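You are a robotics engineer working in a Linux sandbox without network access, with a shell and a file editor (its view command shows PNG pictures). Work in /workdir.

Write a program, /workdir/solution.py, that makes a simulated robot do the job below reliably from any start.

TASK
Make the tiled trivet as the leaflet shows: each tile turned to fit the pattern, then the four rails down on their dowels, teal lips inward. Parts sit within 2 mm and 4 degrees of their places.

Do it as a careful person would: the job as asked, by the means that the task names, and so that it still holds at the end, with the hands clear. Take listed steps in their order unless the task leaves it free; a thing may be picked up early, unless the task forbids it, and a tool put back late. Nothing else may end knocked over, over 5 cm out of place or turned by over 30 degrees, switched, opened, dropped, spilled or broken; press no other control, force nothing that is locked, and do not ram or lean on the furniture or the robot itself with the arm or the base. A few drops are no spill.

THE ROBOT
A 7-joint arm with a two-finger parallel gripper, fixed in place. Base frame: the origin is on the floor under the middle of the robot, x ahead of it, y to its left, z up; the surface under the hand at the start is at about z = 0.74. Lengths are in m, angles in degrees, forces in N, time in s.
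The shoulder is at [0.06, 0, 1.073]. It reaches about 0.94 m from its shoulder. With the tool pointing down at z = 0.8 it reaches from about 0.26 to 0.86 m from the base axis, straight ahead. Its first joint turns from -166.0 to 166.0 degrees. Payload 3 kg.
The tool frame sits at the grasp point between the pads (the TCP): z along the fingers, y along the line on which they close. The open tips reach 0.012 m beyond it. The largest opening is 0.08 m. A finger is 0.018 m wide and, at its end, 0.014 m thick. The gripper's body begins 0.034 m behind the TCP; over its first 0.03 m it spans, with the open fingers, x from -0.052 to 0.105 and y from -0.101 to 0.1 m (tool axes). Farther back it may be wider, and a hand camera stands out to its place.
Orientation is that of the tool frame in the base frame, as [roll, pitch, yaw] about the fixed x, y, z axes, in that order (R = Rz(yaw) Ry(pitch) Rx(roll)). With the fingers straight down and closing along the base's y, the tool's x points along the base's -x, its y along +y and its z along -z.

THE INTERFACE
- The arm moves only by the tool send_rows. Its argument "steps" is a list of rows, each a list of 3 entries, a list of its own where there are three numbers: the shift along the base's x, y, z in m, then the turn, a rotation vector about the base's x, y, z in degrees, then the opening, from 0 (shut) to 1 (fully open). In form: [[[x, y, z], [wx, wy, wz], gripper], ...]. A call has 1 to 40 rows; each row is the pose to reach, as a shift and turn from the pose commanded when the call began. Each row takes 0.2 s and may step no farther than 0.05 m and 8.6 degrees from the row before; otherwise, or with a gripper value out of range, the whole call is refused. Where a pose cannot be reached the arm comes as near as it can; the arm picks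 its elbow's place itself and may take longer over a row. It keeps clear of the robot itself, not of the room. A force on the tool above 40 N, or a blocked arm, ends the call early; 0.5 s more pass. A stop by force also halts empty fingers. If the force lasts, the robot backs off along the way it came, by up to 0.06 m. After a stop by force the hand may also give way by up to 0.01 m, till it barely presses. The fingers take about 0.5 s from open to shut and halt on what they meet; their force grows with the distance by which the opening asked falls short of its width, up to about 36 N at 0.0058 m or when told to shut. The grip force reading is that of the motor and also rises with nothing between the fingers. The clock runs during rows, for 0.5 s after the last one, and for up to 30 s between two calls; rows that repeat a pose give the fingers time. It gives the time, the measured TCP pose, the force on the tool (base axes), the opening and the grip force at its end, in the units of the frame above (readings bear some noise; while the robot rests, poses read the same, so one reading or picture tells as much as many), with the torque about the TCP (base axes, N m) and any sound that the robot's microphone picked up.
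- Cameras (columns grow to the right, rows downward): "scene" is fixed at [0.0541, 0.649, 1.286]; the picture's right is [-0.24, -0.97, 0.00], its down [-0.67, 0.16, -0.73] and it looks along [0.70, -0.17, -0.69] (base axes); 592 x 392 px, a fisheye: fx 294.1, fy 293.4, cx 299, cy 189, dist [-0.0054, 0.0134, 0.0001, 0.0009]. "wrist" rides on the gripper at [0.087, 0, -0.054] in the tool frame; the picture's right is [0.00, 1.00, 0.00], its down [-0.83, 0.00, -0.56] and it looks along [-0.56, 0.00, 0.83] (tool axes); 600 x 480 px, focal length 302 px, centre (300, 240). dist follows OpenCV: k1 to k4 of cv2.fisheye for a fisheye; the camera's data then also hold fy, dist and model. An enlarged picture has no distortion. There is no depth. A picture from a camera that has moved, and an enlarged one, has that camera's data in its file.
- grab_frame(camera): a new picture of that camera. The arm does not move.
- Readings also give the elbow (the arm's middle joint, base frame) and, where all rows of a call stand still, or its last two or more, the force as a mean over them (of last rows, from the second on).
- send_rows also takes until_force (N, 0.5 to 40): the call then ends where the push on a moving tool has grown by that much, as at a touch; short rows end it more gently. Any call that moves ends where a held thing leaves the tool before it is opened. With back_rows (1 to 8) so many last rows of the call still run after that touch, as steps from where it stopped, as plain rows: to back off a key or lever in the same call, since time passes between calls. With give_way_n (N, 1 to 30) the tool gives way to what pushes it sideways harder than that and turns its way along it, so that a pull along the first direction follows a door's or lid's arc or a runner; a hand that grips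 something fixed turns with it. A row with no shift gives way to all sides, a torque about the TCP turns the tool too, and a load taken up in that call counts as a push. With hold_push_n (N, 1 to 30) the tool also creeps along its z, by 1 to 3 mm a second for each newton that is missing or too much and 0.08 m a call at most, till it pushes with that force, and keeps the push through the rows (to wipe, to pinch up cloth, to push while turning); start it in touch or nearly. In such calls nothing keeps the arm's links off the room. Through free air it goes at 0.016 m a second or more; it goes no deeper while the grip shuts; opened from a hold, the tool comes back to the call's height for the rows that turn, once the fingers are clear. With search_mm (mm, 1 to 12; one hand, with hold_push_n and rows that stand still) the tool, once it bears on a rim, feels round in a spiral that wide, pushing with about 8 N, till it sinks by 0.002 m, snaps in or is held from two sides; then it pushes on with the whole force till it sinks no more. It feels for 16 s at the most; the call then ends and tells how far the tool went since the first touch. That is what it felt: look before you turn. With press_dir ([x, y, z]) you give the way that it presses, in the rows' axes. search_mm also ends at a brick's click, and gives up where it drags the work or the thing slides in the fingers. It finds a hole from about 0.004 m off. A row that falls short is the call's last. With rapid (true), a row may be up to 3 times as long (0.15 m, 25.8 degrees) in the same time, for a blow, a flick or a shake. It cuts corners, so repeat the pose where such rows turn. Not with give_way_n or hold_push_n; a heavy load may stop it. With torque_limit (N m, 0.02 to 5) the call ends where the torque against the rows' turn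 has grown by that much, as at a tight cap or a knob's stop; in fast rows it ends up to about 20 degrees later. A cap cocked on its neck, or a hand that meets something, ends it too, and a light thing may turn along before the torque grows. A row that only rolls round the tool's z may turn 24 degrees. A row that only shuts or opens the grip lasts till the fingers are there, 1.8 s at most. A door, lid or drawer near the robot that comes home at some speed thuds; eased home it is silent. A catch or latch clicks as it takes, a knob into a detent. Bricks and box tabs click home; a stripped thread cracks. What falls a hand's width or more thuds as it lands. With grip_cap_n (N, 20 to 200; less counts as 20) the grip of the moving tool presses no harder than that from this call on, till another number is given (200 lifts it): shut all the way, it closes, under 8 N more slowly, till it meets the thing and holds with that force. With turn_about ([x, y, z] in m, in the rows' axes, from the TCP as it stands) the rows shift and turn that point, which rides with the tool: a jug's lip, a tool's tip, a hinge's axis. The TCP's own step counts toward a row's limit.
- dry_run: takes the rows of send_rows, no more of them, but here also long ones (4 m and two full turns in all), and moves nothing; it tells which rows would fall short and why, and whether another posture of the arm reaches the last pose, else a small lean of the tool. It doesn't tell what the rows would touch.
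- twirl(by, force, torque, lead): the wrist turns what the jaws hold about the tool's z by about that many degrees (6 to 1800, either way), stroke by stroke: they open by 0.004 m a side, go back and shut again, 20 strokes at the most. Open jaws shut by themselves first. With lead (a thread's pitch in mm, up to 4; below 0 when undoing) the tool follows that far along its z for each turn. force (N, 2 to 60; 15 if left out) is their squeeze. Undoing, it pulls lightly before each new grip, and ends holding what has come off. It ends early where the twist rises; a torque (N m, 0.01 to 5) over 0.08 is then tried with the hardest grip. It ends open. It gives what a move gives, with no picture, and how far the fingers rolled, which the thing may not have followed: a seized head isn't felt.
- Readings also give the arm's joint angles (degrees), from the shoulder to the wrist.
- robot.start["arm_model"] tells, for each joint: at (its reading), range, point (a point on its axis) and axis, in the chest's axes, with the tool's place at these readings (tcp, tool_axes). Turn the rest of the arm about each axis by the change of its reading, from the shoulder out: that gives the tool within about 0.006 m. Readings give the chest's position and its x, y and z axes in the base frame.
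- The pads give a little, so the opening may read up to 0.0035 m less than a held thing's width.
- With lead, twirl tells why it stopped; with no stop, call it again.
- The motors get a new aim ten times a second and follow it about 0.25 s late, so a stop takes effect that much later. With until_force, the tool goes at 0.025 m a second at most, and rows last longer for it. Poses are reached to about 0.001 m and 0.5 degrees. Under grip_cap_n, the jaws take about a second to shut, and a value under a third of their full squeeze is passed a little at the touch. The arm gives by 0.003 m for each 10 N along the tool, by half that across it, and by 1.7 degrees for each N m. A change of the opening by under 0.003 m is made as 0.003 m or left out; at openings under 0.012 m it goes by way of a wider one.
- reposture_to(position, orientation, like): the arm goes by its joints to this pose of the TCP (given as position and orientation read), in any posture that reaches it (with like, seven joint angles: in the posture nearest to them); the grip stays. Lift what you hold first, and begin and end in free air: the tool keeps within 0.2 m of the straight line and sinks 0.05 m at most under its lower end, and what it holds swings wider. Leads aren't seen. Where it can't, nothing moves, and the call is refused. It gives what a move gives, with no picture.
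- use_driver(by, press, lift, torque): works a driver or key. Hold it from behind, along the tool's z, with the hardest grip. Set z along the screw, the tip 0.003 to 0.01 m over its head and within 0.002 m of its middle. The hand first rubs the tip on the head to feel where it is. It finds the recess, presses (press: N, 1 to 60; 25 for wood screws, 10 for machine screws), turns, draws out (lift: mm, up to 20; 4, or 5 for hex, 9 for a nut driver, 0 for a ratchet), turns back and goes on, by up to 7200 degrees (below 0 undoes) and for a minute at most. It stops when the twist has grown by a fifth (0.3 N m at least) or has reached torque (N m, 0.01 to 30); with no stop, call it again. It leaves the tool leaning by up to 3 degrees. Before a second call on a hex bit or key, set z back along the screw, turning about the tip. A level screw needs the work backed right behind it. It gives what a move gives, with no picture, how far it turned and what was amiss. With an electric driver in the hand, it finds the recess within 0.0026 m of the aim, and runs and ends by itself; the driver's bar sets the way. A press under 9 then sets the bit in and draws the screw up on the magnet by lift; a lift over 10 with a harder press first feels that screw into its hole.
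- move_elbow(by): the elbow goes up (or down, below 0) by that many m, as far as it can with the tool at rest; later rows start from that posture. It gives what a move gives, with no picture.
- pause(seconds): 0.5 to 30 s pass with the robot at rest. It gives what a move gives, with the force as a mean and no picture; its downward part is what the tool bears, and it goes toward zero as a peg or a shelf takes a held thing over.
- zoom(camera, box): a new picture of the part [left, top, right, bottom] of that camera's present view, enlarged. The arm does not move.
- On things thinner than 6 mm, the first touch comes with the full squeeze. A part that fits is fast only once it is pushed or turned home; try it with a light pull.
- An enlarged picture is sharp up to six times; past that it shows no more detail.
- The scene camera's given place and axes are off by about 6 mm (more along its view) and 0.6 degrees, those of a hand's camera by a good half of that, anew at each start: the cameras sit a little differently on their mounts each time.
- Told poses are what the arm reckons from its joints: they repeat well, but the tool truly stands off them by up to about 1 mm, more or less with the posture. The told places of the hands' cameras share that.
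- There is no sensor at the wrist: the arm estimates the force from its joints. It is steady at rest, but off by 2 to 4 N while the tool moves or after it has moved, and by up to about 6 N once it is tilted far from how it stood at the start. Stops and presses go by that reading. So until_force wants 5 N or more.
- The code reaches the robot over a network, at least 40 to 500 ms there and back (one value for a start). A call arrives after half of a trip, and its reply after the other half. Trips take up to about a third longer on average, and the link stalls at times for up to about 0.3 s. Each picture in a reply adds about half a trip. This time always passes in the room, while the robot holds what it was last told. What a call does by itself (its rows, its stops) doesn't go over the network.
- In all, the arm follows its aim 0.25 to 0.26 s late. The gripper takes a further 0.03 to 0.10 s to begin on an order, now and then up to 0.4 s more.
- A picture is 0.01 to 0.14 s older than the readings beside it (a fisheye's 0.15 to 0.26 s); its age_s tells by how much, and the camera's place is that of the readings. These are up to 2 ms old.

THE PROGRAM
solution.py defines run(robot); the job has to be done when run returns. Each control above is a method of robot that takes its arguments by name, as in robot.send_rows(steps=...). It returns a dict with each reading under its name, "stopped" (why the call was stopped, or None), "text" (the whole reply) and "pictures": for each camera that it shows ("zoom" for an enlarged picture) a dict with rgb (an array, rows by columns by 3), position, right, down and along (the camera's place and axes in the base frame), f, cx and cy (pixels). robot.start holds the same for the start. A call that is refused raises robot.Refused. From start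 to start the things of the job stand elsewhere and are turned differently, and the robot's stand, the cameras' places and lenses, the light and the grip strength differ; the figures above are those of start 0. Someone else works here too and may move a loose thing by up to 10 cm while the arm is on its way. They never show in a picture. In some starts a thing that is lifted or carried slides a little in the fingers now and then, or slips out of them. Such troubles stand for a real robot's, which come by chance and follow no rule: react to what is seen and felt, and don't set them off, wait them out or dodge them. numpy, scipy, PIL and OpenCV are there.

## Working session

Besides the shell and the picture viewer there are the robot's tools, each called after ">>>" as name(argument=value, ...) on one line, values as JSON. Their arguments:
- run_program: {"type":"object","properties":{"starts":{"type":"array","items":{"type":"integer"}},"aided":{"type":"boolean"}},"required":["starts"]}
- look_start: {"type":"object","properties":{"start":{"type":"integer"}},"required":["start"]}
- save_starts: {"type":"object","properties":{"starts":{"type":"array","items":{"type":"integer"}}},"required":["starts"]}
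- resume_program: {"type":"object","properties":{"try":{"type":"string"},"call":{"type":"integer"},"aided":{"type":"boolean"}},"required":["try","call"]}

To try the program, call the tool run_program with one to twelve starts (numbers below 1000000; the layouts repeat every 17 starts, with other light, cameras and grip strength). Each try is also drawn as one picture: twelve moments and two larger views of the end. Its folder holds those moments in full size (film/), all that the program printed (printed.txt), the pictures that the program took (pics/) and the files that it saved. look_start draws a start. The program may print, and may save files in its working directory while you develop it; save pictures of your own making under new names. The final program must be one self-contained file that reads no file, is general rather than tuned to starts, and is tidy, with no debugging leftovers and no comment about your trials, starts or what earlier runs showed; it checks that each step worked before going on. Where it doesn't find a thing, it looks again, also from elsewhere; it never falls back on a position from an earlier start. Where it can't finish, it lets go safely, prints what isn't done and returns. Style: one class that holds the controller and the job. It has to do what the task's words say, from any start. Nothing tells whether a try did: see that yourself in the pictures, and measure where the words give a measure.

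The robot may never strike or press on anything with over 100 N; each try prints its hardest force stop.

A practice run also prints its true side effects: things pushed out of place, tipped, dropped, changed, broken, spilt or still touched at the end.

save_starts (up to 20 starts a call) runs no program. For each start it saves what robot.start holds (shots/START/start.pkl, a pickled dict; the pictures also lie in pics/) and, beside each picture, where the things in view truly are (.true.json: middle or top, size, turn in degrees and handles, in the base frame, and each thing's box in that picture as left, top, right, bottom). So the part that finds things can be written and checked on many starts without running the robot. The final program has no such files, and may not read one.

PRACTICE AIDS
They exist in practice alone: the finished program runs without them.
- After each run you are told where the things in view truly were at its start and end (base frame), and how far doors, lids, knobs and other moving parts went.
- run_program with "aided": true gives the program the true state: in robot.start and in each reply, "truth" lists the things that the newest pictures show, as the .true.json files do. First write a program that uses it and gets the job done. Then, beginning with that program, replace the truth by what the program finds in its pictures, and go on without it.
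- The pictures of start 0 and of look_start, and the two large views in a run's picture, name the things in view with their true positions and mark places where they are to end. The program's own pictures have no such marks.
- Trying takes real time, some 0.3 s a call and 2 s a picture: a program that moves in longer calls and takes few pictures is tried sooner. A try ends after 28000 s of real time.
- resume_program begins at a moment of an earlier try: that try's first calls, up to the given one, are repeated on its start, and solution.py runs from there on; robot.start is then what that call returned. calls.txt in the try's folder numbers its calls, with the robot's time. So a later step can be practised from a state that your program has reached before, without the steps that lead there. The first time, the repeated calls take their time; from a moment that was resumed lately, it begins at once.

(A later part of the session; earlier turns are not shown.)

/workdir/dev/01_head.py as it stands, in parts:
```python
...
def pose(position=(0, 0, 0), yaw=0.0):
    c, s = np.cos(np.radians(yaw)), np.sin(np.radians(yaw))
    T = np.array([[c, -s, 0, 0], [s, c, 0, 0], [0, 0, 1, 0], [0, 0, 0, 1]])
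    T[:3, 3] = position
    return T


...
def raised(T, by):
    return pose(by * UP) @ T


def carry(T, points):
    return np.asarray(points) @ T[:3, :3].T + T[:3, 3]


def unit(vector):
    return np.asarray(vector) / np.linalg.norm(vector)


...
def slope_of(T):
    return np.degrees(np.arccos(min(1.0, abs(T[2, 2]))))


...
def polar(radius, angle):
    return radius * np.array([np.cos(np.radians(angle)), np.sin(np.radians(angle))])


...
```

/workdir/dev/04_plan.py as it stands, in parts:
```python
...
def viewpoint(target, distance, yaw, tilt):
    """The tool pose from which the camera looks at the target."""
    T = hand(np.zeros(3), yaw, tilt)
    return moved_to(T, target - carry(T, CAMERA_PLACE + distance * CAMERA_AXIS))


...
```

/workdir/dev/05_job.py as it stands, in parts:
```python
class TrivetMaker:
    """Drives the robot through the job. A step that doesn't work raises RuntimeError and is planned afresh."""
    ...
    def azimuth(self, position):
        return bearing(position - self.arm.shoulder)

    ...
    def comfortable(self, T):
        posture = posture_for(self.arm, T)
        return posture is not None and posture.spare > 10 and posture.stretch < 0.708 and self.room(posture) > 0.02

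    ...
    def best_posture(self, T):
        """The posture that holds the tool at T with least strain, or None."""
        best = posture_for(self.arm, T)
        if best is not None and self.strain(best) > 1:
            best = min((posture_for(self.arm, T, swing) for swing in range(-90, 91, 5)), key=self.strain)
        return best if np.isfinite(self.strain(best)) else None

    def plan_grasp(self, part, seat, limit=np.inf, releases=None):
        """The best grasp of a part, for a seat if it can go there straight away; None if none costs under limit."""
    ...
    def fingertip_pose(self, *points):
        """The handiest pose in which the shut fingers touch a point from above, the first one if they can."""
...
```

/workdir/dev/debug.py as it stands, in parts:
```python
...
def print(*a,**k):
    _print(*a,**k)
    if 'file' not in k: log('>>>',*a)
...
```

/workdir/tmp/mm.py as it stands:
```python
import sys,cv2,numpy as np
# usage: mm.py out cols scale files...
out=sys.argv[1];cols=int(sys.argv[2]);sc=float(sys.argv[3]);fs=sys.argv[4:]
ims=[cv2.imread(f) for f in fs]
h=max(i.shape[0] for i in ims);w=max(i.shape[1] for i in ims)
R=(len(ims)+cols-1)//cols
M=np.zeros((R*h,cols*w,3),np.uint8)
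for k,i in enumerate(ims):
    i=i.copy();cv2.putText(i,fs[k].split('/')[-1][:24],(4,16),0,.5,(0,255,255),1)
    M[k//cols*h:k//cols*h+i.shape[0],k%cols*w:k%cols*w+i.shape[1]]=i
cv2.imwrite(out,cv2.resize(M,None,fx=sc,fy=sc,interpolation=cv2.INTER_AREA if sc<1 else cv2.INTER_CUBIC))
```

```bash
cd /workdir && python tmp/judge.py <<'E'
1030: blue tile middle [0.49, 0.644, 0.765], turned -135.0 degrees; green tile middle [0.564, 0.496, 0.765], turned 46.0 degrees; green tile middle [0.454, 0.607, 0.765], turned -135.0 degrees; blue tile middle [0.528, 0.46, 0.765], turned 45.0 degrees; green tile middle [0.527, 0.607, 0.765], turned 135.0 degrees; yellow tile middle [0.491, 0.57, 0.765], turned -135.0 degrees; yellow tile middle [0.528, 0.533, 0.765], turned 45.0 degrees; green tile middle [0.49, 0.497, 0.765], turned -45.0 degrees; blue tile middle [0.418, 0.57, 0.765], turned -45.0 degrees; green tile middle [0.564, 0.57, 0.765], turned 135.0 degrees; green tile middle [0.454, 0.533, 0.765], turned -45.0 degrees; blue tile middle [0.601, 0.533, 0.765], turned 135.0 degrees; long rail middle [0.572, 0.614, 0.767], turned 135.0 degrees; long rail middle [0.446, 0.489, 0.767], turned -45.0 degrees; short rail middle [0.59, 0.471, 0.767], turned 45.0 degrees; short rail middle [0.428, 0.632, 0.767], turned -135.0 degrees
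1031: blue tile middle [0.752, 0.058, 0.765], turned -180.0 degrees; green tile middle [0.7, 0.058, 0.765], turned 180.0 degrees; green tile middle [0.648, -0.046, 0.765], turned -90.0 degrees; blue tile middle [0.648, 0.058, 0.765], turned -90.0 degrees; green tile middle [0.752, 0.006, 0.765], turned 90.0 degrees; yellow tile middle [0.7, 0.006, 0.765], turned -180.0 degrees; yellow tile middle [0.7, -0.046, 0.765], turned 0.0 degrees; green tile middle [0.7, -0.098, 0.765], turned 0.0 degrees; blue tile middle [0.648, -0.098, 0.765], turned 0.0 degrees; green tile middle [0.752, -0.046, 0.765], turned 90.0 degrees; green tile middle [0.648, 0.006, 0.765], turned -90.0 degrees; blue tile middle [0.752, -0.098, 0.765], turned 90.0 degrees; long rail middle [0.612, -0.02, 0.767], turned -90.0 degrees; long rail middle [0.789, -0.02, 0.767], turned 90.0 degrees; short rail middle [0.7, 0.094, 0.767], turned 180.0 degrees; short rail middle [0.7, -0.134, 0.767], turned 0.0 degrees
1038: blue tile middle [0.752, 0.058, 0.765], turned 180.0 degrees; green tile middle [0.7, 0.058, 0.765], turned 180.0 degrees; green tile middle [0.752, -0.046, 0.765], turned 90.0 degrees; blue tile middle [0.648, -0.098, 0.765], turned 0.0 degrees; green tile middle [0.752, 0.006, 0.765], turned 90.0 degrees; yellow tile middle [0.7, 0.006, 0.765], turned -180.0 degrees; yellow tile middle [0.7, -0.046, 0.765], turned 0.0 degrees; green tile middle [0.7, -0.098, 0.765], turned 0.0 degrees; blue tile middle [0.648, 0.058, 0.765], turned -90.0 degrees; green tile middle [0.648, 0.006, 0.765], turned -90.0 degrees; green tile middle [0.648, -0.046, 0.765], turned -90.0 degrees; blue tile middle [0.752, -0.098, 0.765], turned 90.0 degrees; long rail middle [0.612, -0.02, 0.767], turned -90.0 degrees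; long rail middle [0.789, -0.02, 0.767], turned 90.0 degrees; short rail middle [0.7, 0.095, 0.767], turned -180.0 degrees; short rail middle [0.7, -0.134, 0.767], turned 0.0 degrees
1041: blue tile middle [0.456, 0.679, 0.765], turned -134.0 degrees; green tile middle [0.419, 0.642, 0.765], turned -135.0 degrees; green tile middle [0.455, 0.532, 0.765], turned -45.0 degrees; blue tile middle [0.492, 0.495, 0.765], turned 45.0 degrees; green tile middle [0.492, 0.642, 0.765], turned 135.0 degrees; yellow tile middle [0.492, 0.569, 0.765], turned 45.0 degrees; yellow tile middle [0.455, 0.605, 0.765], turned -135.0 degrees; green tile middle [0.529, 0.532, 0.765], turned 45.0 degrees; blue tile middle [0.382, 0.605, 0.765], turned -45.0 degrees; green tile middle [0.529, 0.605, 0.765], turned 135.0 degrees; green tile middle [0.419, 0.568, 0.765], turned -45.0 degrees; blue tile middle [0.566, 0.568, 0.765], turned 135.0 degrees; long rail middle [0.411, 0.525, 0.767], turned -45.0 degrees; long rail middle [0.536, 0.649, 0.767], turned 135.0 degrees; short rail middle [0.393, 0.668, 0.767], turned -135.0 degrees; short rail middle [0.555, 0.506, 0.767], turned 45.0 degrees
E
R=runs/053_start1032; sed -n 126,165p $R/calls.txt | paste - - - - ; F=$(ls $R/pics/*wrist.png | sort | tail -18 | head -6); python tmp/mm.py tmp/o.png 3 1 $F
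cat > tmp/reach.py <<'E'
import sys;sys.path.insert(0,'/workdir/dev')
from lib import *
st=pickle.load(open('/workdir/shots/1036/start.pkl','rb'))
class R: start=st;Refused=ValueError
m=TrivetMaker(R());m.board=pose((.7,-.07,.76),90);print(m.arm.shoulder)
for r in (.88,.9,.92,.93,.94,.95,.96,.97):
    p=np.append(m.arm.shoulder[:2]+polar(r,-34.4),.75)
    part=SimpleNamespace(kind='green tile',T=pose(p,62),doubt=0);m.loose=[part]
    g=m.plan_grasp(part,m.seats[5])
    n=[sum(m.comfortable(viewpoint(p,d,m.azimuth(p)+y,t)) for y in range(-90,181,45) for t in (15,0,30,-15)) for d in (.2,.3,.4)]
    inward = unit(carry(np.linalg.inv(part.T), m.arm.shoulder) * [1, 1, 0])
    try: T=m.fingertip_pose(*carry(part.T,np.outer((0,.15,.3),inward*.048)));f=(round(slope_of(T)),round(float(m.best_posture(T).stretch),4),m.best_posture(raised(T,.02)) is not None)
    except RuntimeError: f=None
    print(r,'grasp',g and round(slope_of(g.T)),'views',n,'fingertip',f)
E
python tmp/reach.py
```

```text
1030 16 parts; worst xy 1.1 mm, z 0.0 mm; turn offsets {'yellow tile': [-90], 'green tile': [90, 91], 'blue tile': [180], 'short rail': [0], 'long rail': [0]}
1031 16 parts; worst xy 0.5 mm, z 0.0 mm; turn offsets {'yellow tile': [-90], 'green tile': [90], 'blue tile': [-180], 'short rail': [0], 'long rail': [0]}
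1038 16 parts; worst xy 0.4 mm, z 0.0 mm; turn offsets {'yellow tile': [-90], 'green tile': [90], 'blue tile': [-180], 'short rail': [0], 'long rail': [0]}
1041 16 parts; worst xy 0.7 mm, z 0.0 mm; turn offsets {'yellow tile': [-90], 'green tile': [90], 'blue tile': [-180, -179], 'short rail': [0], 'long rail': [0]}
126 254.3 s send_rows	127 254.5 s grab_frame	128 258.6 s send_rows	129 260.4 s reposture_to
130 261.7 s send_rows	131 261.9 s grab_frame	132 264.5 s send_rows	133 264.7 s grab_frame
134 268.2 s send_rows	135 268.4 s grab_frame	136 271.5 s send_rows	137 271.7 s grab_frame
138 285.9 s send_rows	139 286.1 s grab_frame	140 300.1 s send_rows	141 300.3 s grab_frame
142 316.6 s send_rows	143 316.8 s grab_frame	144 329.5 s send_rows	145 329.7 s grab_frame
146 345.4 s send_rows	147 345.6 s grab_frame	148 360.2 s send_rows	149 360.4 s grab_frame
150 373.8 s send_rows	151 374.0 s grab_frame	152 387.2 s send_rows	153 387.4 s grab_frame
154 403.1 s send_rows	155 403.3 s grab_frame	156 415.8 s send_rows	157 416.0 s grab_frame
158 430.3 s send_rows	159 430.5 s grab_frame	160 443.1 s send_rows	161 443.3 s grab_frame
162 457.1 s send_rows	163 457.3 s grab_frame	164 472.1 s send_rows	165 473.5 s send_rows
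[0.0599 0.     1.073 ]
0.88 grasp 40 views [3, np.int64(4), 5] fingertip (40, 0.7024, True)
0.9 grasp 40 views [np.int64(1), 4, np.int64(4)] fingertip (40, 0.7147, True)
0.92 grasp None views [np.int64(0), np.int64(1), np.int64(3)] fingertip None
0.93 grasp None views [0, 1, 3] fingertip None
0.94 grasp None views [0, 1, 3] fingertip None
0.95 grasp None views [0, 1, np.int64(1)] fingertip None
0.96 grasp None views [0, 1, 1] fingertip None
0.97 grasp None views [0, 1, 1] fingertip None
```

View /workdir/tmp/o.png

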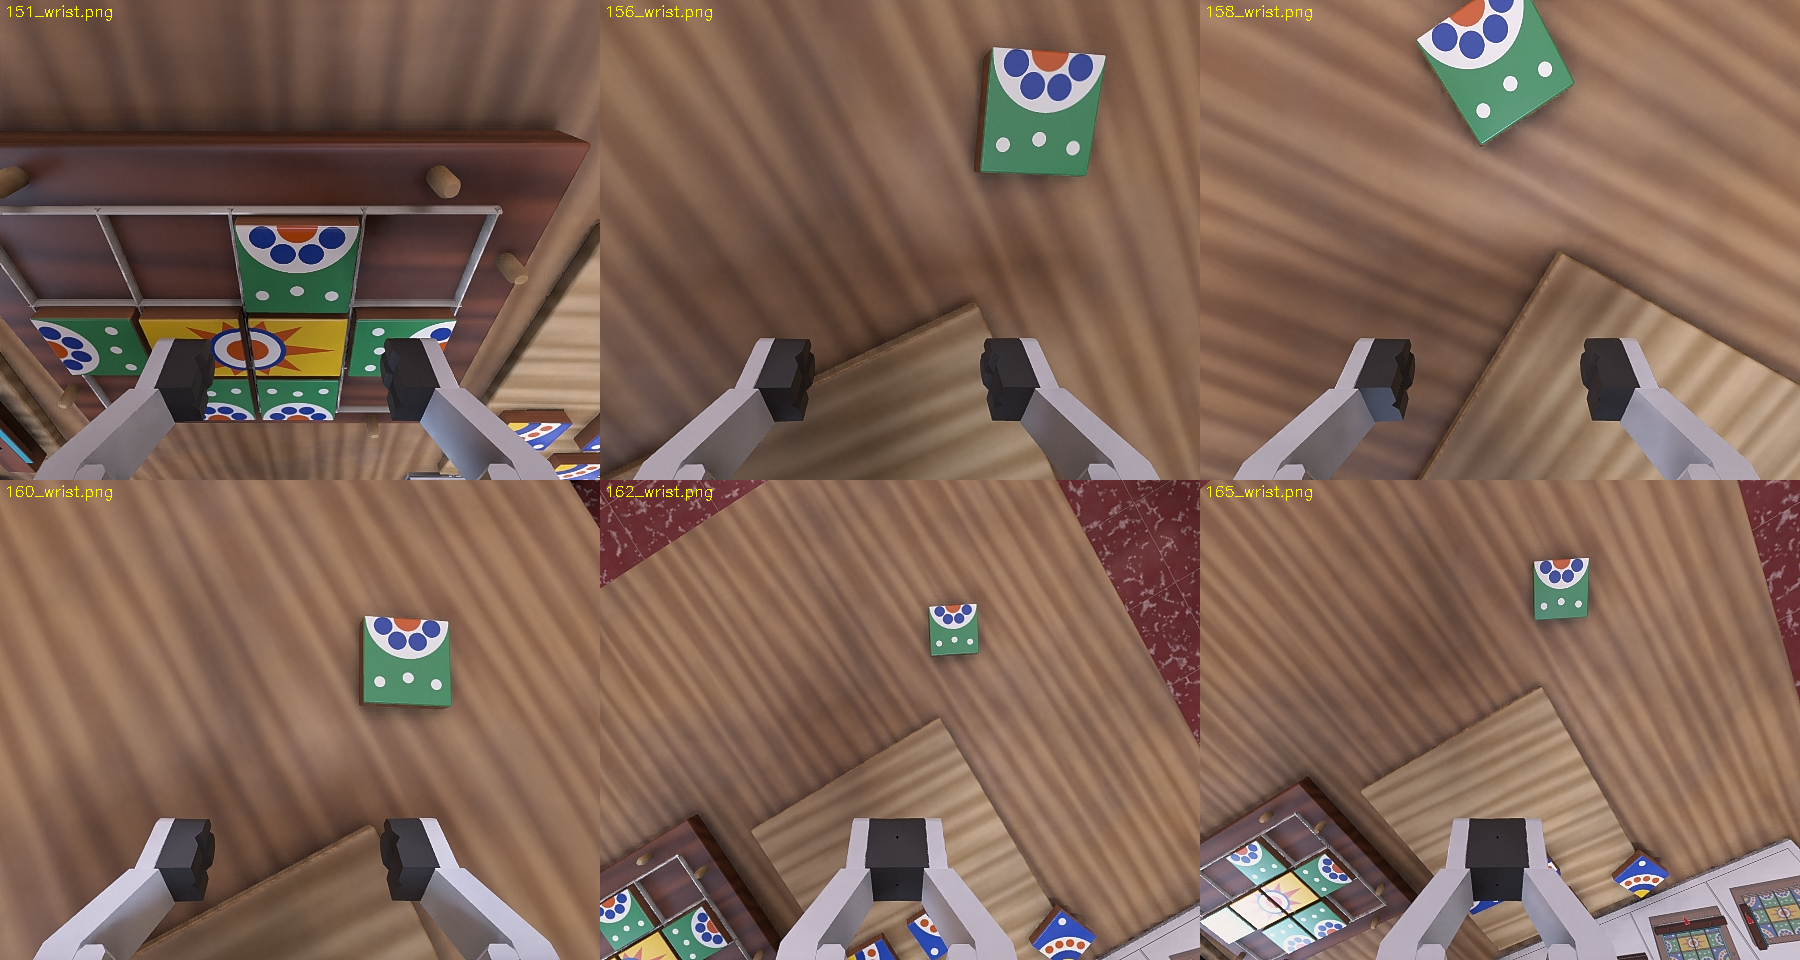

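```bash
cd /workdir && cmp solution.py tmp/final_v7.py && cmp solution.py runs/053_start1041/solution.py && cmp solution.py runs/052_start1053/solution.py && echo identical; grep -c "^class " solution.py; awk 'length>120' solution.py | wc -l; grep -nE "^(import|from) " solution.py; grep -n "#" solution.py | grep -v -- "-----" | cut -c1-150
```

```text
identical
1
0
6:from functools import lru_cache
7:from itertools import islice, product
8:from types import SimpleNamespace
10:import cv2
11:import numpy as np
12:from scipy.ndimage import map_coordinates
13:from scipy.optimize import least_squares, minimize
14:from scipy.spatial.transform import Rotation
19:# The kit.
26:RAILS = {  # half lengths of body and lip, place of the holes, place on the board
37:# The robot.
43:ARM_GIVE = 13 * MM  # how far the board lags behind the aim while the fingertips draw it
44:BLOOM = 0.4  # pixels
46:# The handling. Fingers don't fit between seated parts, so parts are held by their upper half.
51:RAIL_REACH = 0.81  # farther out, the hand would have to lean more than a rail can on its dowels
329:    if kind == "grid":  # from afar a rib is a thin line, and both its sides count
332:    x, y = BOARD_HALF / MM + 0.15  # rounded edges show a little under the faces that they bound
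1619:            # A long rail passes the ends of the short ones a little outward, until the dowels guide it.
1702:        mats = self.mats if slope_of(part.T) < 5 else []  # a part that leans on a mat slides up onto it
```

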